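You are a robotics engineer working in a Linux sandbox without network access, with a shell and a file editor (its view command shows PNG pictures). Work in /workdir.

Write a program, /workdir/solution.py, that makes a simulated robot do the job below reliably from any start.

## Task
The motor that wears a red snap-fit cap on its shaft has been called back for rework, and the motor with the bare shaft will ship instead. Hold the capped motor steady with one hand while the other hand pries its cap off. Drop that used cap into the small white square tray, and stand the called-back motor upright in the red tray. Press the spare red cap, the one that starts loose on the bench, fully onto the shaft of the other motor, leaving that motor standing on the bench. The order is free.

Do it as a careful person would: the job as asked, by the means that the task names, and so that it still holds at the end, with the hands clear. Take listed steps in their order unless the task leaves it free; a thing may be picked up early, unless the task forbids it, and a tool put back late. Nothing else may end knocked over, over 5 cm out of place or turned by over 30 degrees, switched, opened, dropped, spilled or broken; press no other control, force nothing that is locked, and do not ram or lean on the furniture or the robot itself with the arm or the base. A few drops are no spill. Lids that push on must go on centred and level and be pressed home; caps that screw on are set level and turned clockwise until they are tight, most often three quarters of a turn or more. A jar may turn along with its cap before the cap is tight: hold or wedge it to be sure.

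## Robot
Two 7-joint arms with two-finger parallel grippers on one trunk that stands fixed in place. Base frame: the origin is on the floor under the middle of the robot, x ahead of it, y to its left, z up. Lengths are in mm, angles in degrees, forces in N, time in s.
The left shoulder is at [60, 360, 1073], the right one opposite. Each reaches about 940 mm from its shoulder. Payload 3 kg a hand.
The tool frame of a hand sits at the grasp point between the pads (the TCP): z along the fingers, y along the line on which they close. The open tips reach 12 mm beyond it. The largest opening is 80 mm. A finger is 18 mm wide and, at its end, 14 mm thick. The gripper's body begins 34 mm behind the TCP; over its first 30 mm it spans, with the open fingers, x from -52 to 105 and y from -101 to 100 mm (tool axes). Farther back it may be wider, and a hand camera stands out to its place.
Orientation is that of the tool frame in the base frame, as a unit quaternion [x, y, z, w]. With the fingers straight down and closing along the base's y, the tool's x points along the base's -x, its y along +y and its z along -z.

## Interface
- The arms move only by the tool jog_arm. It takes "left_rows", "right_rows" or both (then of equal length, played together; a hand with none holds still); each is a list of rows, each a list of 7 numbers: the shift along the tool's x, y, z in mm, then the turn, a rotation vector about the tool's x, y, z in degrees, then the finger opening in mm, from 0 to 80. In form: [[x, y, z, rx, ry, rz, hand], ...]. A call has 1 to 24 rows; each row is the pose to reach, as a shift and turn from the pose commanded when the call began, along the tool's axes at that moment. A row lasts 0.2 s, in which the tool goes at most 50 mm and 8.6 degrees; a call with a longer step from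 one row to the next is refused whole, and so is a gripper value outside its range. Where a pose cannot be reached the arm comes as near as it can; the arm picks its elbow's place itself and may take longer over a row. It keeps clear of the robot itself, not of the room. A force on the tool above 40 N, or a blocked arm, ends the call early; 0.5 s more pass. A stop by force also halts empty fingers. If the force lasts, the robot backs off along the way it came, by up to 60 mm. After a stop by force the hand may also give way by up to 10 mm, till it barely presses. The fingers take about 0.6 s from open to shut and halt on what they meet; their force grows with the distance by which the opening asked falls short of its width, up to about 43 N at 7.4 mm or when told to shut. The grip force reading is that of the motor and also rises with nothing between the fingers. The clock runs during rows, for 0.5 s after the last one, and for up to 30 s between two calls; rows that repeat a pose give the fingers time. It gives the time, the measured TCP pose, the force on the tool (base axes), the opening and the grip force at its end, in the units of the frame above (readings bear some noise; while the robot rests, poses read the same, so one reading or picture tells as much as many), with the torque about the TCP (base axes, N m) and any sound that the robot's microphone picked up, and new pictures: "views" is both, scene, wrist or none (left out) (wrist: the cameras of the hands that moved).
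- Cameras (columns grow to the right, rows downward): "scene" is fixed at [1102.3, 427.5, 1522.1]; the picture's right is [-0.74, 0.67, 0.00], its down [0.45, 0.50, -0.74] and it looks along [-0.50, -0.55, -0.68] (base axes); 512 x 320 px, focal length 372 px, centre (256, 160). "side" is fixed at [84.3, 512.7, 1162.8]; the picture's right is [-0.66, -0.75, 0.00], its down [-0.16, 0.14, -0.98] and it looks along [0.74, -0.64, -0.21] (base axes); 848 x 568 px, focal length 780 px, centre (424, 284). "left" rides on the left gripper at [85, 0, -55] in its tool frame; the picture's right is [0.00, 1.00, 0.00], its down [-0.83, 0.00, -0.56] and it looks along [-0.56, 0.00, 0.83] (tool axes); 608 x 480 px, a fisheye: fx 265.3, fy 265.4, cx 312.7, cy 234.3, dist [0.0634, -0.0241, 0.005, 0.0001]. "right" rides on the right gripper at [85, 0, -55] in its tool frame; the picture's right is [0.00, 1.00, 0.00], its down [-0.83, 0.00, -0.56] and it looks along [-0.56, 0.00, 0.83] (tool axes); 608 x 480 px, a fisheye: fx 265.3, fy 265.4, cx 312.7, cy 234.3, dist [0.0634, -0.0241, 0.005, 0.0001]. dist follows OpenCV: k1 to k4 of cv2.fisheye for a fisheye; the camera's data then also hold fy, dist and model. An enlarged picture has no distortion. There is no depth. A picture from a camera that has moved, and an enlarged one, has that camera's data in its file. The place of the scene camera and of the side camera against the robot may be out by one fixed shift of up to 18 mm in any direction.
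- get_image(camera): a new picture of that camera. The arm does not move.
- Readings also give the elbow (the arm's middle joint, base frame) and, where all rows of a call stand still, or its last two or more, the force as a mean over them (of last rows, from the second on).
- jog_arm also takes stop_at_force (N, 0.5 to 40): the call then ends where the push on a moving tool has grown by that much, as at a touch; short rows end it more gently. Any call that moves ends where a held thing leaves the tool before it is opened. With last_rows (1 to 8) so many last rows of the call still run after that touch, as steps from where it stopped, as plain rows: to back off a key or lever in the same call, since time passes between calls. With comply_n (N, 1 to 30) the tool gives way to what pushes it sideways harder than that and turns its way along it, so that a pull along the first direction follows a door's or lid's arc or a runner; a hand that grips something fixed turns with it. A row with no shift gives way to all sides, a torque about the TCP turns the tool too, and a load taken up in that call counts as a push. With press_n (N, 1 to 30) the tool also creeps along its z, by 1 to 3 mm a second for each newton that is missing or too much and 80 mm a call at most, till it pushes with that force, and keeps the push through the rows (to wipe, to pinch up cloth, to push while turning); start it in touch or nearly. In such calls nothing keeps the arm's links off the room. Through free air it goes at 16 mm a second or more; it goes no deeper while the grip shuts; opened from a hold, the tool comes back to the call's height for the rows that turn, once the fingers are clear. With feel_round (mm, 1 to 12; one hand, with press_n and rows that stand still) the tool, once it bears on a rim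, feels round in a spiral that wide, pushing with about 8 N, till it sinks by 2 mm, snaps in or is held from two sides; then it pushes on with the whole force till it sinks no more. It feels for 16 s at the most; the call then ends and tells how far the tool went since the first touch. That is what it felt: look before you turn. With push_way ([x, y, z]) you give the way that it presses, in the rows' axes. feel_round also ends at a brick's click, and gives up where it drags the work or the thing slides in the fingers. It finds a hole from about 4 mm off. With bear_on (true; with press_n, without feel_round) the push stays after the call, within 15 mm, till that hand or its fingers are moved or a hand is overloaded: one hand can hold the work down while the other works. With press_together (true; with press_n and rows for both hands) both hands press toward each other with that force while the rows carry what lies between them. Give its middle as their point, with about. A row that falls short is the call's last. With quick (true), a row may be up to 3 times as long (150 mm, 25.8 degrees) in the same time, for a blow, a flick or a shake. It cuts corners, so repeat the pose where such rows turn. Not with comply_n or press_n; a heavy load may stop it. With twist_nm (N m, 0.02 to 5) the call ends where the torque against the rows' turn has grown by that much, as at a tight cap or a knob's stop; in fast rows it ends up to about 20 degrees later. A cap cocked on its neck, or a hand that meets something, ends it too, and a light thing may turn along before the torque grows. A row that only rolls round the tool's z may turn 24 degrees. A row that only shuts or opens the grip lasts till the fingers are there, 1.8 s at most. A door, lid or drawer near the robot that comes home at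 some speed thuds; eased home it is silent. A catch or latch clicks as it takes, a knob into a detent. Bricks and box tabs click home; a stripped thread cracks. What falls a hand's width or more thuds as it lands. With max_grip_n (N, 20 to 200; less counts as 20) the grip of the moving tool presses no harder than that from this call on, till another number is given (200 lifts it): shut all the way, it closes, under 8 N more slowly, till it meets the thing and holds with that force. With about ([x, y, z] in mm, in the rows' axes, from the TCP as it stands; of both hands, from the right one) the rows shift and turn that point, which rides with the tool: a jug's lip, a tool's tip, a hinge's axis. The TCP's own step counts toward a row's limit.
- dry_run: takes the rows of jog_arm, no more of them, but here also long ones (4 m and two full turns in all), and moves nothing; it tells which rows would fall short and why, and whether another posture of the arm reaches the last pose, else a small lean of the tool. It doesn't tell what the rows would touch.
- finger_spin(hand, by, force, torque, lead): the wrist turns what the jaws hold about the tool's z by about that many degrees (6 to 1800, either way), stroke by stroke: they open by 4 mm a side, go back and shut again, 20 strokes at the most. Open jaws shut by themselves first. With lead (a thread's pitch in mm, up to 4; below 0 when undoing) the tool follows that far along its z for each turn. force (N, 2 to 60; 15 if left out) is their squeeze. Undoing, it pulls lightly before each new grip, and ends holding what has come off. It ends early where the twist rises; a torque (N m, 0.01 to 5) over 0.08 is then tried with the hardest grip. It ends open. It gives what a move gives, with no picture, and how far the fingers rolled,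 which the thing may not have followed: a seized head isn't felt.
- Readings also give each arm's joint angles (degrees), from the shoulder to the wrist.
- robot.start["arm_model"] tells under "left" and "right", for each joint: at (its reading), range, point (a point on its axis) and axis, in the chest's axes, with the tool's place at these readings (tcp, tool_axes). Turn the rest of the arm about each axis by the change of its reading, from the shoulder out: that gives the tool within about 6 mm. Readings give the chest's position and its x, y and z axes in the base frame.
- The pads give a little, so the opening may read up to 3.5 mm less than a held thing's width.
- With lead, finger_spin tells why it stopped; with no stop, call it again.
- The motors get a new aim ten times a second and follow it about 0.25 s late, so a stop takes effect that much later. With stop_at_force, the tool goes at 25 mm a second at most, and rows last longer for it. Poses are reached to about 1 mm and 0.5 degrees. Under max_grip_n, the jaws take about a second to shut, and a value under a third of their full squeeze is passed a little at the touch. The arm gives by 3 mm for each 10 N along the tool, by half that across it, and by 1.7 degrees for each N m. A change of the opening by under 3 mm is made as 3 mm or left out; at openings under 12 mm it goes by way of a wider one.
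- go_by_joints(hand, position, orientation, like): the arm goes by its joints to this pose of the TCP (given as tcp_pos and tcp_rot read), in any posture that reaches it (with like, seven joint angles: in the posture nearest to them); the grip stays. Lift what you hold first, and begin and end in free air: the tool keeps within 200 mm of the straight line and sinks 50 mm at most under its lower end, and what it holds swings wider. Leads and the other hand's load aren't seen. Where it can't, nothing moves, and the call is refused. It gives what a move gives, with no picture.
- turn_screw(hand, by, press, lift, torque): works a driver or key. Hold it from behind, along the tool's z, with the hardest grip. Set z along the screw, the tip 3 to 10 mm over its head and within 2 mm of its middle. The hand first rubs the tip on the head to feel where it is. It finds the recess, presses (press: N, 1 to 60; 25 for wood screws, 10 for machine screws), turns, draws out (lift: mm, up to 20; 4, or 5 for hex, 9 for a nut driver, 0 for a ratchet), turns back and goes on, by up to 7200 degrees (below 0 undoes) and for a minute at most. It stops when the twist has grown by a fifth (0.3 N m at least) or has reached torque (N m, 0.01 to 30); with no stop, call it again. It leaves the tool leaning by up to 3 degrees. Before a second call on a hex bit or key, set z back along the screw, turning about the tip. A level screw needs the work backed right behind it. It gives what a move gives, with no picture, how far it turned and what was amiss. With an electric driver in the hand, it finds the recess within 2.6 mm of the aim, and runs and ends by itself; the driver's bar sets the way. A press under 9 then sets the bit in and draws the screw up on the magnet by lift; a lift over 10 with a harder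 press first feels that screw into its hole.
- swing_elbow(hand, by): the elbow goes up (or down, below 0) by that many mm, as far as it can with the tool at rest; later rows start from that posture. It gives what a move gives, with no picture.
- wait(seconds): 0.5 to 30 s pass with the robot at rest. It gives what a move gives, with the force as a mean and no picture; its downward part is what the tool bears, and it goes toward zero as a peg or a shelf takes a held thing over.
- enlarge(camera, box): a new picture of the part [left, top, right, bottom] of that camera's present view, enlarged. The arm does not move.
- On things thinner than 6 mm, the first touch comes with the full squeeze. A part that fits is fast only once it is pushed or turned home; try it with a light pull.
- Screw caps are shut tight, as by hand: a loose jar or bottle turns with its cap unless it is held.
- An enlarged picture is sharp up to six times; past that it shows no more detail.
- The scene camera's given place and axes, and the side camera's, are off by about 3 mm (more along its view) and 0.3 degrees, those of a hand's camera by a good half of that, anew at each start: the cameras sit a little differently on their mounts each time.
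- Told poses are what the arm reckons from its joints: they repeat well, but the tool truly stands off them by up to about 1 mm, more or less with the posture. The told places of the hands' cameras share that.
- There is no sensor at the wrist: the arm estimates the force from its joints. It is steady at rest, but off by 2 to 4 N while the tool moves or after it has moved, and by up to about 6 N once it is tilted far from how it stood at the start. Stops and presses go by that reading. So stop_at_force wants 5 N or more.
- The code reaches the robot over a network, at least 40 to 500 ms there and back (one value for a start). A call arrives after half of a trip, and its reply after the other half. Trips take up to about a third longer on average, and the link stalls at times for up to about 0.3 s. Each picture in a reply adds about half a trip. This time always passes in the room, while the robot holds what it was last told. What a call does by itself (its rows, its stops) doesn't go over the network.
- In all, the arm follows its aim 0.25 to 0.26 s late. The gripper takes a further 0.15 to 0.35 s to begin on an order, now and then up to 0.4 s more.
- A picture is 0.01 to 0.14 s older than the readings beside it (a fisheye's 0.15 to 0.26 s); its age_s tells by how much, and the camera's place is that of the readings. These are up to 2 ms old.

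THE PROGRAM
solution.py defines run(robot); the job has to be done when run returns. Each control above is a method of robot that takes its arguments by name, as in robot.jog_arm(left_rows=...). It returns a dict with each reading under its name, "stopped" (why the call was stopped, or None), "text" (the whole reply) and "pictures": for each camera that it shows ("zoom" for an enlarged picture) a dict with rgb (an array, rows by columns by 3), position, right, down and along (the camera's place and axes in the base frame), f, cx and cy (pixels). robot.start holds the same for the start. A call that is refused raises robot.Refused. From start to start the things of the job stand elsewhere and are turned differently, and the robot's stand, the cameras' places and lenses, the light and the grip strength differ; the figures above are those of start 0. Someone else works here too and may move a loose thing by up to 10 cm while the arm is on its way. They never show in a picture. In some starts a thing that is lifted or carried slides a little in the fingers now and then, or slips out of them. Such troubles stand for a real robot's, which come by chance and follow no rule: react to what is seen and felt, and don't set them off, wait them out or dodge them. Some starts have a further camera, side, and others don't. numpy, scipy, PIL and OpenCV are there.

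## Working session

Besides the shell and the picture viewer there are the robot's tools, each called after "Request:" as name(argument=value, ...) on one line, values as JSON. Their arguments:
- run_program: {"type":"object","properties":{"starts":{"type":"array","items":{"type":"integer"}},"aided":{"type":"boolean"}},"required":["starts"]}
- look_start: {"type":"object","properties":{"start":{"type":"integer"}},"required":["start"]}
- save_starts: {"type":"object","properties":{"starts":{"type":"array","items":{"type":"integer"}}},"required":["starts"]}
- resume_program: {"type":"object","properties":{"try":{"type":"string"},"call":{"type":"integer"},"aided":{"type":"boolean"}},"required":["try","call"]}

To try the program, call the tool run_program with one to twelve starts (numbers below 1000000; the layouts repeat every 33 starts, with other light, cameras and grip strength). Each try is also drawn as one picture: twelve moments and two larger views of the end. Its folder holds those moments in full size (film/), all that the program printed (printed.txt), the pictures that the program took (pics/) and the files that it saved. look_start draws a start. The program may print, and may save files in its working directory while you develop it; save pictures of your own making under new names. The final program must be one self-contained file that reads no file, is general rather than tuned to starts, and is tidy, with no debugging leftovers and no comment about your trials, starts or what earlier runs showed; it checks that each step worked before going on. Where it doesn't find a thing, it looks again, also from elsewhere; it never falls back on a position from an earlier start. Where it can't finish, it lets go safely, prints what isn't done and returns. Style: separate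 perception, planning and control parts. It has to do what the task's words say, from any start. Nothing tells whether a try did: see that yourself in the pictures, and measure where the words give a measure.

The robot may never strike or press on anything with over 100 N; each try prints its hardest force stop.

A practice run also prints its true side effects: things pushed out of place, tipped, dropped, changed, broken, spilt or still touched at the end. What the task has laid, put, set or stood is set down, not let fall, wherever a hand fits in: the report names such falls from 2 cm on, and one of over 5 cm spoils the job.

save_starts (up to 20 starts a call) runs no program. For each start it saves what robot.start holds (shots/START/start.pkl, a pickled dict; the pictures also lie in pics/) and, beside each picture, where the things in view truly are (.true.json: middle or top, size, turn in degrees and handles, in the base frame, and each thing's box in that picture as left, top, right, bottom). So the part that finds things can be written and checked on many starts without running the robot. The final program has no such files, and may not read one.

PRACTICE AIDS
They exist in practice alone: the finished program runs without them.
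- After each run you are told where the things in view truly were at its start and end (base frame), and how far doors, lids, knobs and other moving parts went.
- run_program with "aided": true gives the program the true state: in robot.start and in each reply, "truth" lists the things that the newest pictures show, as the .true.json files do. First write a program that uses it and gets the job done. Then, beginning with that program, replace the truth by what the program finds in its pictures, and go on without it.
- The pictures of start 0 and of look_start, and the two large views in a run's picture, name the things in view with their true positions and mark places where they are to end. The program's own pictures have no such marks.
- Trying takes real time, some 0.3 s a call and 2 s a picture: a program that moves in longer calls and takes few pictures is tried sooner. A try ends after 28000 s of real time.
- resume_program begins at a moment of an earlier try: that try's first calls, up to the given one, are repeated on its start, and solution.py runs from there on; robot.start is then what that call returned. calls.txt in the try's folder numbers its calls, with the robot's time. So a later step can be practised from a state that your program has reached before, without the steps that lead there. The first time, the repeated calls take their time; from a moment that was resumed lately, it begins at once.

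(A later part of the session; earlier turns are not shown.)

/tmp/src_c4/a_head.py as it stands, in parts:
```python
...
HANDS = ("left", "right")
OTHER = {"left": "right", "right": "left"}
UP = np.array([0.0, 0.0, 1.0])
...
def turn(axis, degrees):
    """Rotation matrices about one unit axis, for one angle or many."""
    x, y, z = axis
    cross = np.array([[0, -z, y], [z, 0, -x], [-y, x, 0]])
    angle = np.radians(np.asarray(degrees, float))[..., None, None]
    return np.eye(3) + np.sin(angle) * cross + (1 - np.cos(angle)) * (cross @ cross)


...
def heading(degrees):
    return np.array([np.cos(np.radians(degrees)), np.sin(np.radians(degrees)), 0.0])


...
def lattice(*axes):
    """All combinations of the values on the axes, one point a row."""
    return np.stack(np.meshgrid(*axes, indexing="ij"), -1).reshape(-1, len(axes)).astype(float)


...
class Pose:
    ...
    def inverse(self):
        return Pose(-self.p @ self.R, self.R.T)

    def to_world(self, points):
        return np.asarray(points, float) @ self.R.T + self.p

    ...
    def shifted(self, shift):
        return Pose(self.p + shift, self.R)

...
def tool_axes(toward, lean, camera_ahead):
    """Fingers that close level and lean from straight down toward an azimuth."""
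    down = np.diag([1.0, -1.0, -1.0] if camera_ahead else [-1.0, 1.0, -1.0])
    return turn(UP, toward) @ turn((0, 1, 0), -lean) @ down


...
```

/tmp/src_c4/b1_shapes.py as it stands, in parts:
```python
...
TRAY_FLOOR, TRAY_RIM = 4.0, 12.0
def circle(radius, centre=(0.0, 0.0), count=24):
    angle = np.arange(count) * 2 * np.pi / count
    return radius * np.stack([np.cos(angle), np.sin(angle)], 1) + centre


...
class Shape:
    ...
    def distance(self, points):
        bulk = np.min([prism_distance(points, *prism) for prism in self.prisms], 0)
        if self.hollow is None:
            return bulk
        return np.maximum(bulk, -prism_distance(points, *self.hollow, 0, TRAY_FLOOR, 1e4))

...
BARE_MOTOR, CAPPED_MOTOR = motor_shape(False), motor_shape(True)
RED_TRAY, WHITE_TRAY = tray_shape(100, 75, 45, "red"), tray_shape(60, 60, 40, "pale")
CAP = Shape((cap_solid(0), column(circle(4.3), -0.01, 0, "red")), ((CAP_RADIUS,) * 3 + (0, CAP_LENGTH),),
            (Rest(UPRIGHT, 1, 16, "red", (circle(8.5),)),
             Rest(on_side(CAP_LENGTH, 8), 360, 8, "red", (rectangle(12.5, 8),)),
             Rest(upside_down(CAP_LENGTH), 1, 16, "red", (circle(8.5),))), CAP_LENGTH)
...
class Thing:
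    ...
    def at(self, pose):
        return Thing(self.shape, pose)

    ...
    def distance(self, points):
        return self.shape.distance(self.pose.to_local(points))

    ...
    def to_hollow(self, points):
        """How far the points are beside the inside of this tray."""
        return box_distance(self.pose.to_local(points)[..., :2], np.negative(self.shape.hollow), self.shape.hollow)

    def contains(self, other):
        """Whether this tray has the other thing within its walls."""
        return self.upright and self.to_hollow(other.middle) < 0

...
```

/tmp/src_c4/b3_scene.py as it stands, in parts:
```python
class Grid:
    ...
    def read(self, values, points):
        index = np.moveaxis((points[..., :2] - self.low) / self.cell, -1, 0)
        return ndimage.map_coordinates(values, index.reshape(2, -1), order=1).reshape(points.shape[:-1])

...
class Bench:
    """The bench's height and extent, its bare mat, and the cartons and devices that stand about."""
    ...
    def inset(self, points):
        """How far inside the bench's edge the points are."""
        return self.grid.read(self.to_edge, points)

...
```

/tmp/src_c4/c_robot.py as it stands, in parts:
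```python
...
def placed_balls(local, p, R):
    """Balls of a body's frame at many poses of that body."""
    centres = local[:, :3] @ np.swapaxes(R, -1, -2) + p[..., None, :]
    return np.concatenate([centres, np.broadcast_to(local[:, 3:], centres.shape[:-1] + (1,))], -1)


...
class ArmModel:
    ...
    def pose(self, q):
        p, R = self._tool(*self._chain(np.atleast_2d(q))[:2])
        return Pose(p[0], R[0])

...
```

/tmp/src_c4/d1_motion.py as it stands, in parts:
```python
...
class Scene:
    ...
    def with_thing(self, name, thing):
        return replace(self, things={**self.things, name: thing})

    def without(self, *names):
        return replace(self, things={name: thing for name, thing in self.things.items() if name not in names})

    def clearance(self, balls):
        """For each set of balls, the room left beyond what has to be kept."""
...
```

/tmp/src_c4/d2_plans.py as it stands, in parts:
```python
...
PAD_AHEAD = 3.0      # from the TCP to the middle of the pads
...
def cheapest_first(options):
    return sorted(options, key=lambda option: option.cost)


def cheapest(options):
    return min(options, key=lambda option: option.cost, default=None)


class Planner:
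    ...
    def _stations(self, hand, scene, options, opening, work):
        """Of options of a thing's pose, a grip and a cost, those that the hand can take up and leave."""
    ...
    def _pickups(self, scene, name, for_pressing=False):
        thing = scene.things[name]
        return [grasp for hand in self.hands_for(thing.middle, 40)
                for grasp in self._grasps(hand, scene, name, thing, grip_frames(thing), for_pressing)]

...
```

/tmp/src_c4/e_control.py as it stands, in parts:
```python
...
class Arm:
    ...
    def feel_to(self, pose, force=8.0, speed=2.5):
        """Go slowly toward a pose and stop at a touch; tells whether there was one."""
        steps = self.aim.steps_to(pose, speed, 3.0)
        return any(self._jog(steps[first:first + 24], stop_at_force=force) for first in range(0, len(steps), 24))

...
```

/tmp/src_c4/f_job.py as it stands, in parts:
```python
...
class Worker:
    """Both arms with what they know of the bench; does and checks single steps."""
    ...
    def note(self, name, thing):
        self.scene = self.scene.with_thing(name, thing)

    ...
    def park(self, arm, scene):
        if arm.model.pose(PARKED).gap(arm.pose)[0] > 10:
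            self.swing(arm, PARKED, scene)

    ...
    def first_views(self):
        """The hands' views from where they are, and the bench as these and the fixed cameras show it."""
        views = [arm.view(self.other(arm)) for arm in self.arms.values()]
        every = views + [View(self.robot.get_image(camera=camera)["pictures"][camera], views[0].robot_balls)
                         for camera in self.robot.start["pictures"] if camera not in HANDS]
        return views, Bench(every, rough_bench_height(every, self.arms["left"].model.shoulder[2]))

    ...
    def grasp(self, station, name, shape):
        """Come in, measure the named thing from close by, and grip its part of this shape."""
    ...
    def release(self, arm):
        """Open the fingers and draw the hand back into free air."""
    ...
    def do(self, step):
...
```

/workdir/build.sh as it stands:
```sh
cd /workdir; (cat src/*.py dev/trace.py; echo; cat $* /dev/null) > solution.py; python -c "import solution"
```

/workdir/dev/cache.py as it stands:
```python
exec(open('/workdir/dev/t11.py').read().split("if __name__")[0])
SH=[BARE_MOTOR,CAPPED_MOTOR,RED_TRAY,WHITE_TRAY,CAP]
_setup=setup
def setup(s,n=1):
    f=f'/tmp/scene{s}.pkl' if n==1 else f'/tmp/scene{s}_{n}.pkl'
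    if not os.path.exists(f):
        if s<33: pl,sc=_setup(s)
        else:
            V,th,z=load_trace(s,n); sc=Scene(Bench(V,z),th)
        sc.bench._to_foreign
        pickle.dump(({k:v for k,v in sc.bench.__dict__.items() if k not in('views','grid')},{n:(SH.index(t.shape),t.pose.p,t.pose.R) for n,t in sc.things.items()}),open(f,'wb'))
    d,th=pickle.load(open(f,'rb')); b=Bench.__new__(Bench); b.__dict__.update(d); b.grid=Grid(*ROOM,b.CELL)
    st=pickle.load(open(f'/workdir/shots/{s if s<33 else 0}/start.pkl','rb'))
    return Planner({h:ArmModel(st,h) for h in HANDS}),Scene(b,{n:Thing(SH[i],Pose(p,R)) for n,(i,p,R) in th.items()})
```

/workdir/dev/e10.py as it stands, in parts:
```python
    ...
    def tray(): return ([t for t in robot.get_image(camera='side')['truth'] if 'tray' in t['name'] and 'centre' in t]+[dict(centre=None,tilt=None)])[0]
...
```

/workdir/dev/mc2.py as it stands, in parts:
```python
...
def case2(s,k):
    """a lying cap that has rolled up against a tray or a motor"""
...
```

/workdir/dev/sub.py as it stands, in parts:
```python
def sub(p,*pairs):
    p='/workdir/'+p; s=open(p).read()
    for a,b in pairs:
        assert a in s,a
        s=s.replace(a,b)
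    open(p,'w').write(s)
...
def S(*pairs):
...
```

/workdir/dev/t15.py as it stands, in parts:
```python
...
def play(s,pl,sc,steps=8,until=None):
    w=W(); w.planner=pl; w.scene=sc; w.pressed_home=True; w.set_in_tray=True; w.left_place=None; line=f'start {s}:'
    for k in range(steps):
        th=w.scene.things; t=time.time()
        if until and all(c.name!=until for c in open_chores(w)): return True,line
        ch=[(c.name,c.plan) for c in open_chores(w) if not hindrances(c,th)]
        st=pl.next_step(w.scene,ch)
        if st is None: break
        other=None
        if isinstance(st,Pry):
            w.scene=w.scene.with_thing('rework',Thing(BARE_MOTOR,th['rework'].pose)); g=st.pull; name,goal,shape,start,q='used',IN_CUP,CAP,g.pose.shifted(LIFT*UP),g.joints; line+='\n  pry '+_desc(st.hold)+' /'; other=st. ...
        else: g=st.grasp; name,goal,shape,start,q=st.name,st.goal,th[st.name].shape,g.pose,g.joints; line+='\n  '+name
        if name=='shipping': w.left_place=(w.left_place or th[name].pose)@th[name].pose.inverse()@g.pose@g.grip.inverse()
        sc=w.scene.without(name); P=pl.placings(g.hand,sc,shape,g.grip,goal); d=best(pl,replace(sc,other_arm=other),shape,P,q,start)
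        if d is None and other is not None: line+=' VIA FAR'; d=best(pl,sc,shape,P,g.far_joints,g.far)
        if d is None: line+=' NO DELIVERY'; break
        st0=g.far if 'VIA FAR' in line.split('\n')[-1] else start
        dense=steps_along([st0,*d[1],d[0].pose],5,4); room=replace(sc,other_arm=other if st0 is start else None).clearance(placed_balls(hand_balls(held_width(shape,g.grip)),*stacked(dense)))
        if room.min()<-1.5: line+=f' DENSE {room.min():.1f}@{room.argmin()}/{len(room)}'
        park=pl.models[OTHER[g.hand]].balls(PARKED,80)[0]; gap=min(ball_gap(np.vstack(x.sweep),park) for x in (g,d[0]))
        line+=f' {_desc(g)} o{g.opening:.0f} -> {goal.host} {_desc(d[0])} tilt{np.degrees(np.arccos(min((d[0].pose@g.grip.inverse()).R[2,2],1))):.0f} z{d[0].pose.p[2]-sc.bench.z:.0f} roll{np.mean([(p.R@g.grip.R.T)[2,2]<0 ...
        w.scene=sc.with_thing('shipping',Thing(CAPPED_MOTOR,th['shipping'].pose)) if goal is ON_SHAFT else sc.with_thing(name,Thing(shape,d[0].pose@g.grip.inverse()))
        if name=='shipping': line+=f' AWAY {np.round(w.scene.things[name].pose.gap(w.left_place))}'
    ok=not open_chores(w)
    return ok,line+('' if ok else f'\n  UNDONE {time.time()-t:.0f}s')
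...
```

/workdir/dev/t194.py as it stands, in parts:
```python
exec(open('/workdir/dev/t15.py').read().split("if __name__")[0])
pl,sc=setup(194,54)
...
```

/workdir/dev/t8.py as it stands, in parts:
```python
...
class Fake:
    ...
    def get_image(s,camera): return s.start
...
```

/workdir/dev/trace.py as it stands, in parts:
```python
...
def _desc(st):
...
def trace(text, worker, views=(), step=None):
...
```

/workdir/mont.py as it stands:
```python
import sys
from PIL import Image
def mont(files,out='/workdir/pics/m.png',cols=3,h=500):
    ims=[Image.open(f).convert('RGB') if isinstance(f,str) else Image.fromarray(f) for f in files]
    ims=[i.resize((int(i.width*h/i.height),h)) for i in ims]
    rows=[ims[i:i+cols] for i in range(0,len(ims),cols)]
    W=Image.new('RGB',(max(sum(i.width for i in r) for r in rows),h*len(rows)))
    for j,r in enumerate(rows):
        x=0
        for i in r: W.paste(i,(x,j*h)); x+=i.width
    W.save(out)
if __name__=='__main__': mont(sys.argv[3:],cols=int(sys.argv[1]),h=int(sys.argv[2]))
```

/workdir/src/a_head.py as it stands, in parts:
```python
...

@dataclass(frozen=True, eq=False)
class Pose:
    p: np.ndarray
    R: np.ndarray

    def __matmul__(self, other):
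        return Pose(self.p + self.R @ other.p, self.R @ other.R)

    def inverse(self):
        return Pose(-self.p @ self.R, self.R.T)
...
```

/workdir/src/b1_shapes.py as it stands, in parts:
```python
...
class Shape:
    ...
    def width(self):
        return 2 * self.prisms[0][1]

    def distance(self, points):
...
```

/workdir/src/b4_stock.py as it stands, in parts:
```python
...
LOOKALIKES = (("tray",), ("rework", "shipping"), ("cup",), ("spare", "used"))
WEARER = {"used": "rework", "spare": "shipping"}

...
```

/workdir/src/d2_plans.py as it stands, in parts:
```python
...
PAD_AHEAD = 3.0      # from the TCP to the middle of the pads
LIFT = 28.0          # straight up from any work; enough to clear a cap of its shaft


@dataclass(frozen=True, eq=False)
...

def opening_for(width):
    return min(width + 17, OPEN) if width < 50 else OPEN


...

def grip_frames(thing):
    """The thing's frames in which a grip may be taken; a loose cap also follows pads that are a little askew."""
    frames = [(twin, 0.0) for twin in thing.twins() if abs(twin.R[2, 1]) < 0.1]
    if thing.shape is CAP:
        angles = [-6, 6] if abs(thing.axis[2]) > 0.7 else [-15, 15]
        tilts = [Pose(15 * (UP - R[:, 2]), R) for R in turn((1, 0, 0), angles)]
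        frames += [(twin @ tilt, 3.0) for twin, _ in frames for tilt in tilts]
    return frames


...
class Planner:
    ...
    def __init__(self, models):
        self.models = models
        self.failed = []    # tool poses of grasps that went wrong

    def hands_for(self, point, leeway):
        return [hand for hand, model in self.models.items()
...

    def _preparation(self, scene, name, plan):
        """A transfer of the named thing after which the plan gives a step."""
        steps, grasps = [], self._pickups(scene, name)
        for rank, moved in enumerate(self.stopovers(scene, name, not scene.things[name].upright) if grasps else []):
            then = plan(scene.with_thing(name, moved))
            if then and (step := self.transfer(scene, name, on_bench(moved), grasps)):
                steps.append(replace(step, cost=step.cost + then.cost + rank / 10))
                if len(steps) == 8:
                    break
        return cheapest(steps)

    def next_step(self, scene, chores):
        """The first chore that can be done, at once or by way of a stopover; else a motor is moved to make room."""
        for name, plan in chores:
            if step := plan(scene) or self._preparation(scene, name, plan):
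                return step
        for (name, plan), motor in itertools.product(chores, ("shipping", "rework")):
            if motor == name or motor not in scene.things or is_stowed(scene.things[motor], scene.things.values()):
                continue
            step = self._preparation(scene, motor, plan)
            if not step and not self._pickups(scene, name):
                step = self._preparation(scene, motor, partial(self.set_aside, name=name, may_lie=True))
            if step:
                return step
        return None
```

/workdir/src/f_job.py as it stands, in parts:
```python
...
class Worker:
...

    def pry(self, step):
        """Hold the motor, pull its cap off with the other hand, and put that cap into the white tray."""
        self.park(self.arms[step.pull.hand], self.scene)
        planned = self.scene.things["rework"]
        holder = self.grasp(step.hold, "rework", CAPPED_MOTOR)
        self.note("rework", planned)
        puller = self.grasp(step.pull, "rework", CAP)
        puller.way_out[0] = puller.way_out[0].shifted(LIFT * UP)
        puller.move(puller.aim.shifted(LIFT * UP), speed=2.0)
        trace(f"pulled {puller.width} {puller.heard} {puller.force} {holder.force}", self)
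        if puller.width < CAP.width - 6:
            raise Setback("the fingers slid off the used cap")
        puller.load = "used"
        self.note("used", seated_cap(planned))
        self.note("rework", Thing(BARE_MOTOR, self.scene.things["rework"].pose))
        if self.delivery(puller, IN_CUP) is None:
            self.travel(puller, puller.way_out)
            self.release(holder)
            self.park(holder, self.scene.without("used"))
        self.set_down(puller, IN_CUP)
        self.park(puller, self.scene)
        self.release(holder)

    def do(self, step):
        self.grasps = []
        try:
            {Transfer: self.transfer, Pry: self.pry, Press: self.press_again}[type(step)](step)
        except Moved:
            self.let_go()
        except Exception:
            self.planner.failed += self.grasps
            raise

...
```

```bash
cd /workdir && cat /tmp/mc/* | grep ^BAD | sed 's/.*start //; s/://' > /tmp/bad2.txt; cat > dev/t195.py <<'E'
exec(open('/workdir/dev/mc2.py').read().split("if __name__=='__main__':\n    for a in sys.argv[1:]:\n        s,k=map(int,a.split('_')); pl,sc,name,o")[0])
def wall_grips(tray):
    hx,hy=np.add(tray.shape.hollow,TRAY_RIM/2)
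    for yaw,along,lean,ahead in itertools.product((0,90,180,270),(-0.5,0,0.5),range(0,61,10),(True,False)):
        a,b=(hx,hy) if yaw%180==0 else (hy,hx)
        for side in (-1,1):
            axes=tool_axes(yaw,lean,ahead)
            p=turn(UP,yaw)@np.array([along*a,side*b,tray.shape.height-6])
            yield tray.pose,Pose(p-PAD_AHEAD*axes[:,2],axes),abs(along)
for a in sys.argv[1:]:
    s,k=map(int,a.split('_'))
    if s==194: pl,sc=setup(194,54); name='used'; o=sc.things['cup']
    else: pl,sc,name,o=case2(s,k)
    on=[n for n,t in sc.things.items() if t is o][0]; cap=sc.things[name]
    G=[g for h in HANDS for g in pl._stations(h,sc,list(wall_grips(o)),30,on)]
    res=[]
    for d in (40,70):
      n=0;m=0
      for sh in circle(d,count=12):
        sh=np.r_[sh,0]; mv=o.at(o.pose.shifted(sh))
        if mv.distance(cap.middle)<o.distance(cap.middle)+15: continue
        hx,hy=o.shape.prisms[0][:2]
        P=np.vstack([lattice(np.linspace(-hx,hx,15),[-hy,hy],[20]),lattice([-hx,hx],np.linspace(-hy,hy,15),[20])])
        B=np.column_stack([mv.pose.to_world(P),np.zeros(len(P))])
        if sc.without(on,name).clearance(B[None])[0]<0 or sc.bench.inset(B[:,:3]).min()<-15: continue
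        n+=1; m+=bool(pl._pickups(sc.with_thing(on,mv),name))
      res.append((n,m))
    P=[]
    for toward,lean,ahead,aside in itertools.product(range(0,360,10),(0,15,30,40,50,60),(True,False),(0,-7,7)):
        axes=tool_axes(toward,lean,ahead); P.append((cap.pose,cap.pose.inverse()@Pose(cap.middle+5*UP+aside*heading(toward)-PAD_AHEAD*axes[:,2],axes),0))
    C=[g for h in HANDS for g in pl._stations(h,sc,P,40,name)]
    print(a,on,'wall grips',len(G),'shifts',res,'cap pinches',len(C),flush=True)
E
export OMP_NUM_THREADS=1; (echo 194_0; cat /tmp/bad2.txt) | xargs -P2 -n6 python dev/t195.py
```

```text
103_1 cup wall grips 8 shifts [(2, 1), (3, 3)] cap pinches 0
194_0 cup wall grips 107 shifts [(5, 0), (6, 0)] cap pinches 0
104_1 tray wall grips 57 shifts [(5, 4), (5, 5)] cap pinches 0
100_0 tray wall grips 21 shifts [(4, 4), (3, 3)] cap pinches 0
100_1 tray wall grips 21 shifts [(6, 4), (5, 5)] cap pinches 12
108_0 tray wall grips 13 shifts [(3, 3), (6, 6)] cap pinches 0
109_1 cup wall grips 108 shifts [(5, 4), (7, 7)] cap pinches 0
101_0 tray wall grips 35 shifts [(4, 4), (6, 6)] cap pinches 0
110_0 tray wall grips 38 shifts [(5, 5), (4, 4)] cap pinches 2
112_1 tray wall grips 48 shifts [(4, 4), (4, 4)] cap pinches 0
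113_1 cup wall grips 16 shifts [(5, 4), (5, 5)] cap pinches 0
114_1 tray wall grips 33 shifts [(5, 0), (7, 5)] cap pinches 0
115_0 tray wall grips 105 shifts [(5, 5), (5, 5)] cap pinches 8
115_1 tray wall grips 105 shifts [(6, 0), (7, 4)] cap pinches 0
101_1 cup wall grips 221 shifts [(5, 5), (7, 7)] cap pinches 128
117_1 cup wall grips 19 shifts [(2, 2), (4, 4)] cap pinches 37
119_0 tray wall grips 60 shifts [(5, 0), (5, 0)] cap pinches 0
103_0 tray wall grips 141 shifts [(5, 5), (7, 7)] cap pinches 40
119_1 tray wall grips 60 shifts [(5, 5), (5, 5)] cap pinches 6
120_0 tray wall grips 147 shifts [(0, 0), (1, 1)] cap pinches 14
121_0 tray wall grips 17 shifts [(4, 4), (5, 5)] cap pinches 1
125_1 cup wall grips 56 shifts [(4, 4), (4, 4)] cap pinches 9
126_0 tray wall grips 64 shifts [(5, 5), (5, 5)] cap pinches 0
123_1 cup wall grips 131 shifts [(5, 5), (6, 6)] cap pinches 9
126_1 cup wall grips 2 shifts [(7, 6), (8, 6)] cap pinches 0
128_1 tray wall grips 49 shifts [(5, 0), (5, 0)] cap pinches 0
124_0 tray wall grips 37 shifts [(5, 5), (6, 6)] cap pinches 0
129_0 tray wall grips 103 shifts [(4, 4), (6, 5)] cap pinches 0
129_1 cup wall grips 59 shifts [(0, 0), (0, 0)] cap pinches 0
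130_1 tray wall grips 22 shifts [(4, 0), (3, 0)] cap pinches 0
125_0 tray wall grips 60 shifts [(4, 4), (5, 5)] cap pinches 42
131_0 tray wall grips 170 shifts [(5, 5), (4, 4)] cap pinches 14
131_1 cup wall grips 15 shifts [(2, 2), (3, 3)] cap pinches 8
99_1 tray wall grips 27 shifts [(5, 0), (5, 0)] cap pinches 0
```

```bash
cd /workdir && grep -n "\.width" src/*.py | grep -v "arm.width\|self.width\|puller.width"; cat dev/sub.py; cat dev/trace.py; grep -n "def is_stowed" -A4 src/*.py; grep -n "def to_foreign" -B2 -A14 src/*.py; grep -n "def inset" -A6 src/*.py
```

```text
src/d1_motion.py:39:    return shape.height if abs(grip.R[2, 1]) > 0.7 else shape.width
def sub(p,*pairs):
    p='/workdir/'+p; s=open(p).read()
    for a,b in pairs:
        assert a in s,a
        s=s.replace(a,b)
    open(p,'w').write(s)
import glob
def S(*pairs):
    T={p:open(p).read() for p in sorted(glob.glob('/workdir/src/*.py'))}
    for a,b in pairs:
        assert any(a in s for s in T.values()),a
        T={p:s.replace(a,b) for p,s in T.items()}
    for p,s in T.items(): open(p,'w').write(s)


import pickle, time
_n = [0, time.time()]
np.set_printoptions(precision=1, suppress=True, linewidth=200)
def _desc(st):
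    z=st.pose.R[:,2]; return f"{st.hand[0]} {np.round(st.pose.p)} az{azimuth(z):.0f} lean{np.degrees(np.arccos(-z[2])):.0f}{'A' if st.pose.R[2,0]>0 else 'B'} h{(st.grip.p+3*st.grip.R[:,2])[2]:.0f} c{st.cost:.1f}"
def trace(text, worker, views=(), step=None):
    SH=[BARE_MOTOR,CAPPED_MOTOR,RED_TRAY,WHITE_TRAY,CAP]; _n[0]+=1; th=worker.scene.things
    if isinstance(step,Pry): text+=' pry '+_desc(step.hold)+' / '+_desc(step.pull)
    elif isinstance(step,Press): text+=' press '+_desc(step.grasp)
    elif step: text+=f' {step.name}->{step.goal.host} '+_desc(step.grasp)
    if text=='survey': text+=f' z{worker.scene.bench.z:.1f} n{len(views)} '+' '.join(f"{n}{'*' if t.shape is CAPPED_MOTOR else ''}{'' if t.upright else '~'}{np.round(t.middle).astype(int)}" for n,t in th.items())
    with open('log.txt','a') as f: print(_n[0],f"t{worker.arms['left'].readings['t']:.0f}",text,file=f)
    if views: pickle.dump(([{k:(cv2.imencode('.png',x.astype(np.uint8))[1] if k=='rgb' else (x.p,x.R) if k=='camera' else x) for k,x in v.__dict__.items() if k in('rgb','size','camera','eye','focal','centre','bend','robot_balls')} for v in views],{n:(SH.index(t.shape),t.pose.p,t.pose.R) for n,t in th.items()},worker.scene.bench.z),open(f'v{_n[0]}.pkl','wb'))
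src/b3_scene.py:169:def is_stowed(thing, others):
src/b3_scene.py-170-    return any(other.shape.hollow and other.contains(thing) for other in others)
src/b3_scene.py-171-
src/b3_scene.py-172-
src/b3_scene.py-173-def hole_vote(cap, view, others):
src/b3_scene.py-88-        return (ndimage.distance_transform_edt(~filled) * self.CELL).astype(np.float32)
src/b3_scene.py-89-
src/b3_scene.py:90:    def to_foreign(self, points):
src/b3_scene.py-91-        """Distance to the nearest carton or device."""
src/b3_scene.py-92-        index = (points - np.r_[self.grid.low, self.z]).reshape(-1, 3).T / self.CELL
src/b3_scene.py-93-        return ndimage.map_coordinates(self._to_foreign, index, order=1, mode="nearest").reshape(points.shape[:-1])
src/b3_scene.py-94-
src/b3_scene.py-95-
src/b3_scene.py-96-def plan_view(views, grid, z, colour):
src/b3_scene.py-97-    """The views laid over each other on a level plane: edge direction (two channels) and a colour class."""
src/b3_scene.py-98-    total, weights = 0.0, 1e-3
src/b3_scene.py-99-    points = grid.at_height(z)
src/b3_scene.py-100-    for view in views:
src/b3_scene.py-101-        uv, seen = view.locate(points)
src/b3_scene.py-102-        tones = tones_of(sample(view.rgb, uv))
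src/b3_scene.py-103-        dx, dy = (cv2.Sobel(tones, cv2.CV_32F, *order, scale=1 / 8) for order in ((0, 1), (1, 0)))
src/b3_scene.py-104-        power = np.sum(dx * dx + dy * dy, -1) + 150
src/b3_scene.py:62:    def inset(self, points):
src/b3_scene.py-63-        """How far inside the bench's edge the points are."""
src/b3_scene.py-64-        return self.grid.read(self.to_edge, points)
src/b3_scene.py-65-
src/b3_scene.py-66-    @property
src/b3_scene.py-67-    def _next_door(self):
src/b3_scene.py-68-        """The cells beside and behind the mat, where the devices of the next tables may stand."""
```

```bash
cd /workdir && cat > /tmp/e.py <<'E'
exec(open('/workdir/dev/sub.py').read())
S(('''        return 2 * self.prisms[0][1]
''','''        """Between the pads that hold it."""
        return TRAY_RIM if self.hollow else 2 * self.prisms[0][1]
'''),
('''LIFT = 28.0          # straight up from any work; enough to clear a cap of its shaft
''','''LIFT = 28.0          # straight up from any work; enough to clear a cap of its shaft
DRAG = 38.0          # how far a tray may be drawn aside, once, and still be in its place
'''),
('''def opening_for(width):''','''@dataclass(frozen=True, eq=False)
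class Drag:
    name: str
    grasp: Station
    shift: np.ndarray
    cost: float


def opening_for(width):'''),
('''def grip_frames(thing):''','''def rim_grips(tray):
    """Ways to pinch the rim of a tray, with their costs."""
    corner = [*np.add(tray.shape.hollow, TRAY_RIM / 2), tray.shape.height - 5]
    for yaw, along, side, lean in lattice([0, 90, 180, 270], [-0.5, 0, 0.5], [-1, 1], np.arange(0, 61, 10)):
        for camera_ahead in (True, False):
            axes = tool_axes(yaw, lean, camera_ahead)
            yield Pose(turn(UP, yaw) @ [along, side, 1] * corner - PAD_AHEAD * axes[:, 2], axes), 2 * abs(along)


def grip_frames(thing):'''),
('''        self.failed = []    # tool poses of grasps that went wrong
''','''        self.failed = []     # tool poses of grasps that went wrong
        self.dragged = []    # names of the trays that have been drawn aside
'''),
('''    def _preparation(self, scene, name, plan):''','''    def drag(self, scene, name, hemmed_in):
        """A short pull that takes the named tray away from a thing beside it, so that the fingers fit in."""
        tray, point, steps = scene.things[name], scene.things[hemmed_in].middle, []
        if name in self.dragged or not tray.upright or not 0 < tray.to_hollow(point) < 70:
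            return None
        options, opening = [(tray.pose, grip, cost) for grip, cost in rim_grips(tray)], opening_for(TRAY_RIM)
        grasps = cheapest_first(grasp for hand in HANDS for grasp in self._stations(hand, scene, options, opening, name))
        for shift in (DRAG * heading(toward) for toward in range(0, 360, 20)):
            moved = tray.at(tray.pose.shifted(shift))
            after, gain = scene.with_thing(name, moved), moved.to_hollow(point) - tray.to_hollow(point)
            outline = placed_balls(tray.shape.balls, moved.pose.p + 15 * UP, moved.pose.R)
            room = min(scene.without(name, hemmed_in).clearance(outline), scene.bench.inset(outline).min() + 20)
            if gain > 15 and room > 8 and self._pickups(after.without(*set(MOTORS) - {hemmed_in}), hemmed_in):
                steps += [Drag(name, grasp, shift, grasp.cost + end.cost - gain / 2) for grasp in grasps[:12]
                          for end in self._stations(grasp.hand, after, [(moved.pose, grasp.grip, 0)], opening, name)]
        return cheapest(steps)

    def _preparation(self, scene, name, plan):'''),
('''else a motor is moved to make room."""''','''else a step that makes room."""'''),
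('''itertools.product(chores, ("shipping", "rework")):''','''itertools.product(chores, MOTORS):'''),
('''            if step:
                return step
        return None
''','''            if step:
                return step
        for (name, _), tray in itertools.product(chores, TRAYS):
            if tray in scene.things and (step := self.drag(scene, tray, name)):
                return step
        return None
'''),
('''WEARER = {''','''MOTORS, TRAYS = ("shipping", "rework"), ("cup", "tray")
WEARER = {'''),
('''    def pry(self, step):''','''    def drag(self, step):
        """Draw a tray over the bench by its rim, with what is in it."""
        self.park(self.arms[OTHER[step.grasp.hand]], self.scene)
        arm = self.grasp(step.grasp, step.name, self.scene.things[step.name].shape)
        self.planner.dragged.append(step.name)
        tray, start = self.scene.things[step.name], arm.aim
        arm.feel_to(start.shifted(step.shift), force=20.0)
        shift = arm.aim.p - start.p
        for name, thing in self.scene.things.items():
            if tray.contains(thing):
                self.note(name, thing.at(thing.pose.shifted(shift)))
        arm.way_out = [pose.shifted(shift) for pose in arm.way_out]
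        self.release(arm)

    def pry(self, step):'''),
('''Press: self.press_again}''','''Press: self.press_again, Drag: self.drag}'''),
)
sub('dev/trace.py',("    elif step: text","    elif isinstance(step,Drag): text+=f' drag {step.name} {np.round(step.shift)} '+_desc(step.grasp)\n    elif step: text"))
sub('dev/t15.py',("        other=None\n","""        other=None
        if isinstance(st,Drag):
            pl.dragged.append(st.name); line+=f'\\n  DRAG {st.name} {np.round(st.shift)} {_desc(st.grasp)} {time.time()-t:.0f}s'
            for n,x in th.items():
                if th[st.name].contains(x): w.scene=w.scene.with_thing(n,x.at(x.pose.shifted(st.shift)))
            continue
"""))
E
python /tmp/e.py; grep -n "def read" -A5 src/*.py; sh build.sh; export OMP_NUM_THREADS=1; time python dev/t15.py 194_54 194_44
```

```text
src/b3_scene.py:11:    def read(self, values, points):
src/b3_scene.py-12-        index = np.moveaxis((points[..., :2] - self.low) / self.cell, -1, 0)
src/b3_scene.py-13-        return ndimage.map_coordinates(values, index.reshape(2, -1), order=1).reshape(points.shape[:-1])
src/b3_scene.py-14-
src/b3_scene.py-15-    def colour(self, views, z, name):
src/b3_scene.py-16-        """A colour class on a level plane: its value and whether it is seen, for each view."""
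start 194_54:
  DRAG cup [  7. -37.   0.] r [724. -37. 836.] az91 lean10B h35 c1.1 9s
  shipping l [704.  86. 869.] az9 lean37A h67 c1.2 o80 -> None l [672. 144. 868.] az35 lean38A h67 c0.6 tilt0 z69 roll0.00 top103 30s AWAY [71. 26.]
  used r [753.  46. 817.] az-46 lean15A h14 c2.3 o34 -> cup r [784. -72. 829.] az-105 lean0B h14 c4.9 tilt75 z30 roll0.44 top79 6s
  shipping l [672. 144. 868.] az35 lean38A h67 c0.9 o80 -> None l [704.  86. 869.] az9 lean37A h67 c0.9 tilt0 z70 roll0.00 top104 1s AWAY [0. 0.]
start 194_44:
  rework l [653. 241. 869.] az111 lean30A h67 c1.0 o80 -> tray l [861. 255. 872.] az66 lean30A h67 c3.2 tilt0 z73 roll0.00 top139 4s
  DRAG cup [  7. -37.   0.] r [724. -37. 836.] az91 lean10B h35 c1.1 8s
  shipping l [704.  86. 869.] az8 lean37A h67 c1.2 o80 -> None l [682. 144. 868.] az35 lean38A h67 c0.6 tilt0 z69 roll0.00 top103 28s AWAY [67. 26.]
  used r [753.  45. 815.] az-46 lean7A h14 c3.1 o34 -> cup r [784. -73. 830.] az140 lean7B h14 c5.2 tilt75 z31 roll0.44 top80 5s
  shipping l [682. 144. 868.] az35 lean38A h67 c0.9 o80 -> None l [704.  86. 869.] az8 lean37A h67 c0.9 tilt0 z70 roll0.00 top104 1s AWAY [0. 0.]
real	1m32.880s
user	1m32.266s
sys	0m0.580s
```

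```bash
cd /workdir && cat > dev/forcedrag.py <<'E'

_work0=work
def work(worker):
    if not worker.planner.dragged:
        rng=np.random.default_rng()
        for name in TRAYS:
            for _ in range(8):
                tray=worker.scene.things[name]; yaw=90*rng.integers(4)
                at=tray.pose.to_world(turn(UP,yaw)@[1,rng.uniform(-.6,.6),0]*[*np.add(tray.shape.hollow,28),0])
                cap=Thing(CAP,Pose(at,turn(UP,rng.uniform(0,360)))@CAP.rests[1].pose)
                step=worker.planner.drag(worker.scene.with_thing('used',cap),name,'used')
                if step:
                    trace('step',worker,step=step); worker.do(step); print('dragged',name,np.round(worker.scene.things[name].middle),'from',np.round(tray.middle)); break
    return _work0(worker)
E
sh build.sh dev/forcedrag.py
```

```text
(no output)
```

Request:
run_program(starts=[198,199,200])

```text
start 198: the program ran to its end; ended at 560 s after 222 calls; force stops 0; side effects: none; picture: runs/035_start198/film.png
truly, at the start (base frame, mm): finished motor middle [855.0, 176.0, 841.0], turned -110.0 degrees; shaft cap middle [854.0, 176.0, 903.0], turned -110.0 degrees; white counting cup middle [832.0, -357.0, 819.0], turned 105.0 degrees; red rework tray top [858.0, 37.0, 803.0], turned 178.0 degrees; finished motor middle [657.0, 44.0, 841.0], turned 20.0 degrees; motor shaft middle [657.0, 43.0, 899.0], turned to 0.0 degrees (shut 0.0, open 360.0); front carton flap middle [697.0, -605.0, 991.0], turned to 125.9 degrees (shut 0.0, open 150.0); shaft cap middle [886.0, -122.0, 811.0], turned 88.0 degrees; blow-off box blow button middle [856.0, 508.0, 853.0], slid to -0.0 (shut 0.0, open 4.0); back carton flap middle [854.0, -611.0, 990.0],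 turned to 126.7 degrees (shut 0.0, open 150.0)
truly, at the end (base frame, mm): finished motor middle [864.0, 60.0, 845.0], turned -107.0 degrees; shaft cap middle [795.0, -360.0, 811.0], turned 33.0 degrees; white counting cup middle [795.0, -370.0, 819.0], turned 105.0 degrees; finished motor middle [657.0, 44.0, 841.0], turned 19.0 degrees; front carton flap middle [697.0, -605.0, 991.0], turned to 125.9 degrees (shut 0.0, open 150.0)
truly, parts that move: motor shaft turns from 0 (shut) to 360 (open) degrees: 0 at the start, -6.8 to 0 on the way, 0 at the end; front carton flap turns from 0 (shut) to 150 (open) degrees: 125.9 at the start, 125.9 to 125.9 on the way, 125.9 at the end; blow-off box blow button slides from 0 (shut) to 4 (open) mm: -0 at the start, -0 to -0 on the way, -0 at the end; back carton flap turns from 0 (shut) to 150 (open) degrees: 126.7 at the start, 126.7 to 126.7 on the way, 126.7 at the end; packing bench left drawer slides from 0 (shut) to 340 (open) mm: 0 at the start, 0 to 0 on the way, 0 at the end; blow-off box power switch turns from 0 (shut) to 90 (open) degrees: 0 at the start, 0 to 0 on the way, 0 at the end; front carton flap turns from 0 (shut) to 150 (open) degrees: 125.9 at the start, 125.9 to 125.9 on the way, 125.9 at the end; front carton flap turns from 0 (shut) to 150 (open) degrees: 121.9 at the start, 121.9 to 121.9 on the way, 121.9 at the end
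dragged cup [ 794. -370.  819.] from [ 831. -357.  818.]
dragged tray [888.  60. 821.] from [858.  36. 820.]
Setback: stopped in row 9 (left hand): the held thing left the tool; the commanded pose is now the measured one
The job is done.

start 199: the program ran to its end; ended at 390 s after 181 calls; force stops 0; side effects: none; picture: runs/035_start199/film.png
truly, at the start (base frame, mm): finished motor middle [879.0, 169.0, 847.0], turned 22.0 degrees; shaft cap middle [879.0, 168.0, 909.0], turned 22.0 degrees; white counting cup middle [816.0, -354.0, 825.0], turned -175.0 degrees; red rework tray top [904.0, -24.0, 809.0], turned 48.0 degrees; finished motor middle [693.0, -154.0, 847.0], turned -89.0 degrees; motor shaft middle [692.0, -154.0, 905.0], turned to -0.0 degrees (shut 0.0, open 360.0); blow-off box blow button middle [862.0, 446.0, 859.0], slid to -0.0 (shut 0.0, open 4.0); shaft cap middle [884.0, -185.0, 818.0], turned 87.0 degrees; desiccant sachet middle [962.0, 152.0, 810.0]; front carton flap middle [691.0, -665.0, 998.0], turned to 121.6 degrees (shut 0.0, open 150.0); red rework tray middle [904.0, -24.0, 828.0], turned 48.0 degrees; blow-off box power switch middle [860.0, 529.0, 859.0], turned to 0.0 degrees (shut 0.0, open 90.0)
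truly, at the end (base frame, mm): finished motor middle [907.0, -9.0, 851.0], turned 3.0 degrees; shaft cap middle [811.0, -305.0, 817.0], turned 14.0 degrees; white counting cup middle [809.0, -317.0, 825.0], turned -175.0 degrees; red rework tray top [933.0, 1.0, 809.0], turned 48.0 degrees; finished motor middle [692.0, -154.0, 847.0], turned -90.0 degrees; front carton flap middle [691.0, -665.0, 998.0], turned to 121.6 degrees (shut 0.0, open 150.0)
truly, parts that move: motor shaft turns from 0 (shut) to 360 (open) degrees: -0 at the start, -0 to -0 on the way, -0 at the end; blow-off box blow button slides from 0 (shut) to 4 (open) mm: -0 at the start, -0 to -0 on the way, -0 at the end; front carton flap turns from 0 (shut) to 150 (open) degrees: 121.6 at the start, 121.6 to 121.6 on the way, 121.6 at the end; blow-off box power switch turns from 0 (shut) to 90 (open) degrees: 0 at the start, 0 to 0 on the way, 0 at the end; back carton flap turns from 0 (shut) to 150 (open) degrees: 125.8 at the start, 125.8 to 125.8 on the way, 125.8 at the end; packing bench left drawer slides from 0 (shut) to 340 (open) mm: 41.6 at the start, 41.6 to 41.6 on the way, 41.6 at the end; front carton flap turns from 0 (shut) to 150 (open) degrees: 121.6 at the start, 121.6 to 121.6 on the way, 121.6 at the end; front carton flap turns from 0 (shut) to 150 (open) degrees: 131.3 at the start, 131.3 to 131.3 on the way, 131.3 at the end
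dragged cup [ 809. -318.  826.] from [ 816. -354.  824.]
dragged tray [933.   0. 828.] from [904. -23. 827.]
The job is done.

start 200: the program ran to its end; ended at 388 s after 166 calls; force stops 0; side effects: none; picture: runs/035_start200/film.png
truly, at the start (base frame, mm): finished motor middle [675.0, 180.0, 844.0], turned -153.0 degrees; shaft cap middle [674.0, 180.0, 906.0], turned -153.0 degrees; white counting cup middle [731.0, -182.0, 822.0], turned -73.0 degrees; red rework tray top [862.0, 157.0, 806.0], turned 4.0 degrees; finished motor middle [663.0, 36.0, 844.0], turned -125.0 degrees; motor shaft middle [662.0, 37.0, 902.0], turned to -0.0 degrees (shut 0.0, open 360.0); blow-off box blow button middle [709.0, 583.0, 856.0], slid to -0.0 (shut 0.0, open 4.0); shaft cap middle [821.0, -38.0, 814.0], turned 95.0 degrees; desiccant sachet middle [850.0, 306.0, 806.0]; front carton flap middle [690.0, -542.0, 986.0], turned to 145.4 degrees (shut 0.0, open 150.0)
truly, at the end (base frame, mm): finished motor middle [855.0, 196.0, 848.0], turned -161.0 degrees; shaft cap middle [715.0, -135.0, 814.0], turned -136.0 degrees; white counting cup middle [722.0, -145.0, 822.0], turned -73.0 degrees; red rework tray top [856.0, 195.0, 806.0], turned 4.0 degrees; finished motor middle [663.0, 36.0, 844.0], turned -125.0 degrees; front carton flap middle [690.0, -542.0, 986.0], turned to 145.4 degrees (shut 0.0, open 150.0); blow-off box guard lid middle [655.0, 860.0, 936.0], turned to -0.0 degrees (shut 0.0, open 100.0)
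truly, parts that move: motor shaft turns from 0 (shut) to 360 (open) degrees: -0 at the start, -0 to 0.2 on the way, -0 at the end; blow-off box blow button slides from 0 (shut) to 4 (open) mm: -0 at the start, -0 to -0 on the way, -0 at the end; front carton flap turns from 0 (shut) to 150 (open) degrees: 145.4 at the start, 145.4 to 145.4 on the way, 145.4 at the end; back carton flap turns from 0 (shut) to 150 (open) degrees: 124.2 at the start, 124.2 to 124.2 on the way, 124.2 at the end; packing bench left drawer slides from 0 (shut) to 340 (open) mm: 0 at the start, 0 to 0 on the way, 0 at the end; blow-off box power switch turns from 0 (shut) to 90 (open) degrees: 0 at the start, 0 to 0 on the way, 0 at the end; blow-off box guard lid turns from 0 (shut) to 100 (open) degrees: -0 at the start, -0 to -0 on the way, -0 at the end; back carton flap turns from 0 (shut) to 150 (open) degrees: 124.2 at the start, 124.2 to 124.2 on the way, 124.2 at the end
dragged cup [ 723. -146.  822.] from [ 730. -182.  819.]
dragged tray [855. 196. 823.] from [861. 157. 821.]
The job is done.
```

```bash
cd /workdir && sh build.sh && export OMP_NUM_THREADS=1 && mkdir -p /tmp/mc3 && (cat /tmp/bad2.txt | nohup xargs -P1 -I{} sh -c 'timeout 500 python dev/mc2.py {} > /tmp/mc3/{} 2>&1 || echo "BAD timeout {}" >> /tmp/mc3/{}' >/dev/null 2>&1 &) ; head -5 dev/t11.py
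```

```text
exec(open('/workdir/dev/common.py').read())
def desc(st):
    if st is None: return 'NONE'
    z=st.pose.R[:,2]; return f"{st.hand[0]} az{azimuth(z):.0f} lean{np.degrees(np.arccos(-z[2])):.0f} {'A' if st.pose.R[2,0]>0 else 'B'} h{(st.grip.p+3*st.grip.R[:,2])[2]:.0f} c{st.cost:.1f}"
def setup(s):
```

Request:
run_program(starts=[194])

```text
start 194: the program ran to its end; ended at 344 s after 152 calls; force stops 0; side effects: none; picture: runs/036_start194/film.png
truly, at the start (base frame, mm): finished motor middle [782.0, 399.0, 842.0], turned -80.0 degrees; shaft cap middle [781.0, 399.0, 904.0], turned -80.0 degrees; white counting cup middle [778.0, -35.0, 820.0], turned 2.0 degrees; red rework tray top [890.0, 267.0, 804.0], turned -174.0 degrees; finished motor middle [715.0, 88.0, 842.0], turned -81.0 degrees; motor shaft middle [714.0, 88.0, 900.0], turned to 0.0 degrees (shut 0.0, open 360.0); shaft cap middle [884.0, 56.0, 812.0], turned 97.0 degrees
truly, at the end (base frame, mm): finished motor middle [865.0, 262.0, 846.0], turned 156.0 degrees; shaft cap middle [779.0, -43.0, 816.0], turned -149.0 degrees; white counting cup middle [778.0, -35.0, 820.0], turned 2.0 degrees; red rework tray top [890.0, 267.0, 804.0], turned -174.0 degrees; finished motor middle [715.0, 88.0, 842.0], turned -81.0 degrees; front carton flap middle [768.0, -450.0, 986.0], turned to 141.8 degrees (shut 0.0, open 150.0)
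truly, parts that move: motor shaft turns from 0 (shut) to 360 (open) degrees: 0 at the start, 0 to 0.3 on the way, 0.3 at the end; front carton flap turns from 0 (shut) to 150 (open) degrees: 141.8 at the start, 141.8 to 141.8 on the way, 141.8 at the end; back carton flap turns from 0 (shut) to 150 (open) degrees: 125.8 at the start, 125.8 to 125.8 on the way, 125.8 at the end; packing bench left drawer slides from 0 (shut) to 340 (open) mm: 0 at the start, 0 to 0 on the way, 0 at the end; front carton flap turns from 0 (shut) to 150 (open) degrees: 141.8 at the start, 141.8 to 141.8 on the way, 141.8 at the end; front carton flap turns from 0 (shut) to 150 (open) degrees: 142.2 at the start, 142.2 to 142.2 on the way, 142.2 at the end; blow-off box blow button slides from 0 (shut) to 4 (open) mm: -0 at the start, -0 to -0 on the way, -0 at the end; motor shaft turns from 0 (shut) to 360 (open) degrees: 0.3 at the start, 0.3 to 0.3 on the way, 0.3 at the end
The job is done.
```

```bash
cd /workdir && tail -4 runs/034_start194/calls.txt | cut -c1-200; ls dev; cat > dev/seed.py <<'E'

_init0=Worker.__init__; _survey0=Worker.survey
def _init(self,robot):
    print(sorted(robot.start), sorted(robot.start.get('pictures',{})))
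    for c in ('left','right','scene'):
        if c not in robot.start['pictures']: robot.start['pictures'][c]=robot.get_image(camera=c)['pictures'][c]
    _init0(self,robot); self.pressed_home=True; self.set_in_tray=True
def _survey(self):
    if self.scene.bench is None:
        SH=[BARE_MOTOR,CAPPED_MOTOR,RED_TRAY,WHITE_TRAY,CAP]
        v,b=self.first_views(); b=Bench(b.views,ZZ)
        self.scene=Scene(b,{n:Thing(SH[i],Pose(np.array(p),np.array(R))) for n,(i,p,R) in TH.items()})
    _survey0(self)
Worker.__init__=_init; Worker.survey=_survey
E
python - <<'E'
import pickle
d,th=pickle.load(open('/tmp/scene194_54.pkl','rb'))
open('/workdir/dev/seed.py','a').write(f"ZZ={float(d['z'])}\nTH={ {n:(i,p.tolist(),R.tolist()) for n,(i,p,R) in th.items()} }\n")
E
cat dev/common.py | head -8; ls /tmp/mc3 | wc -l
```

```text
227 498.2 s wait
228 498.2 s get_image
229 508.4 s go_by_joints
230 510.2 s go_by_joints
arms.py
base0.py
cache.py
col.py
common.py
crop.py
drop.py
e1.py
e10.py
e11.py
e2.py
e3.py
e4.py
e5.py
e6.py
e7.py
e8.py
e9.py
forcedrag.py
grid.py
hulls.py
kin0.py
mc.py
mc.sh
mc2.py
mc2.sh
paths.py
reg.py
reg.sh
show.py
sub.py
t1.py
t10.py
t11.py
t12.py
t13.py
t14.py
t15.py
t16.py
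t194.py
t195.py
t2.py
t3.py
t30.py
t31.py
t32.py
t33.py
t34.py
t35.py
t36.py
t4.py
t5.py
t6.py
t7.py
t8.py
t9.py
trace.py
wall.py
import sys,pickle,time,glob,os; sys.path[:0]=['/workdir']
from mont import mont
for _f in sorted(glob.glob('/workdir/src/*.py')): exec(compile(open(_f).read(),_f,'exec'))
np.set_printoptions(precision=2,suppress=True,linewidth=200)
def draw(view,things,k=1,crop=None):
    im=cv2.resize(view.rgb.astype(np.uint8),None,fx=k,fy=k,interpolation=cv2.INTER_CUBIC)
    for t in things:
        pts,_=t.shape.edge_points(t.pose.to_local(view.eye),5/k*view.mm_per_pixel(t.middle))
31
```

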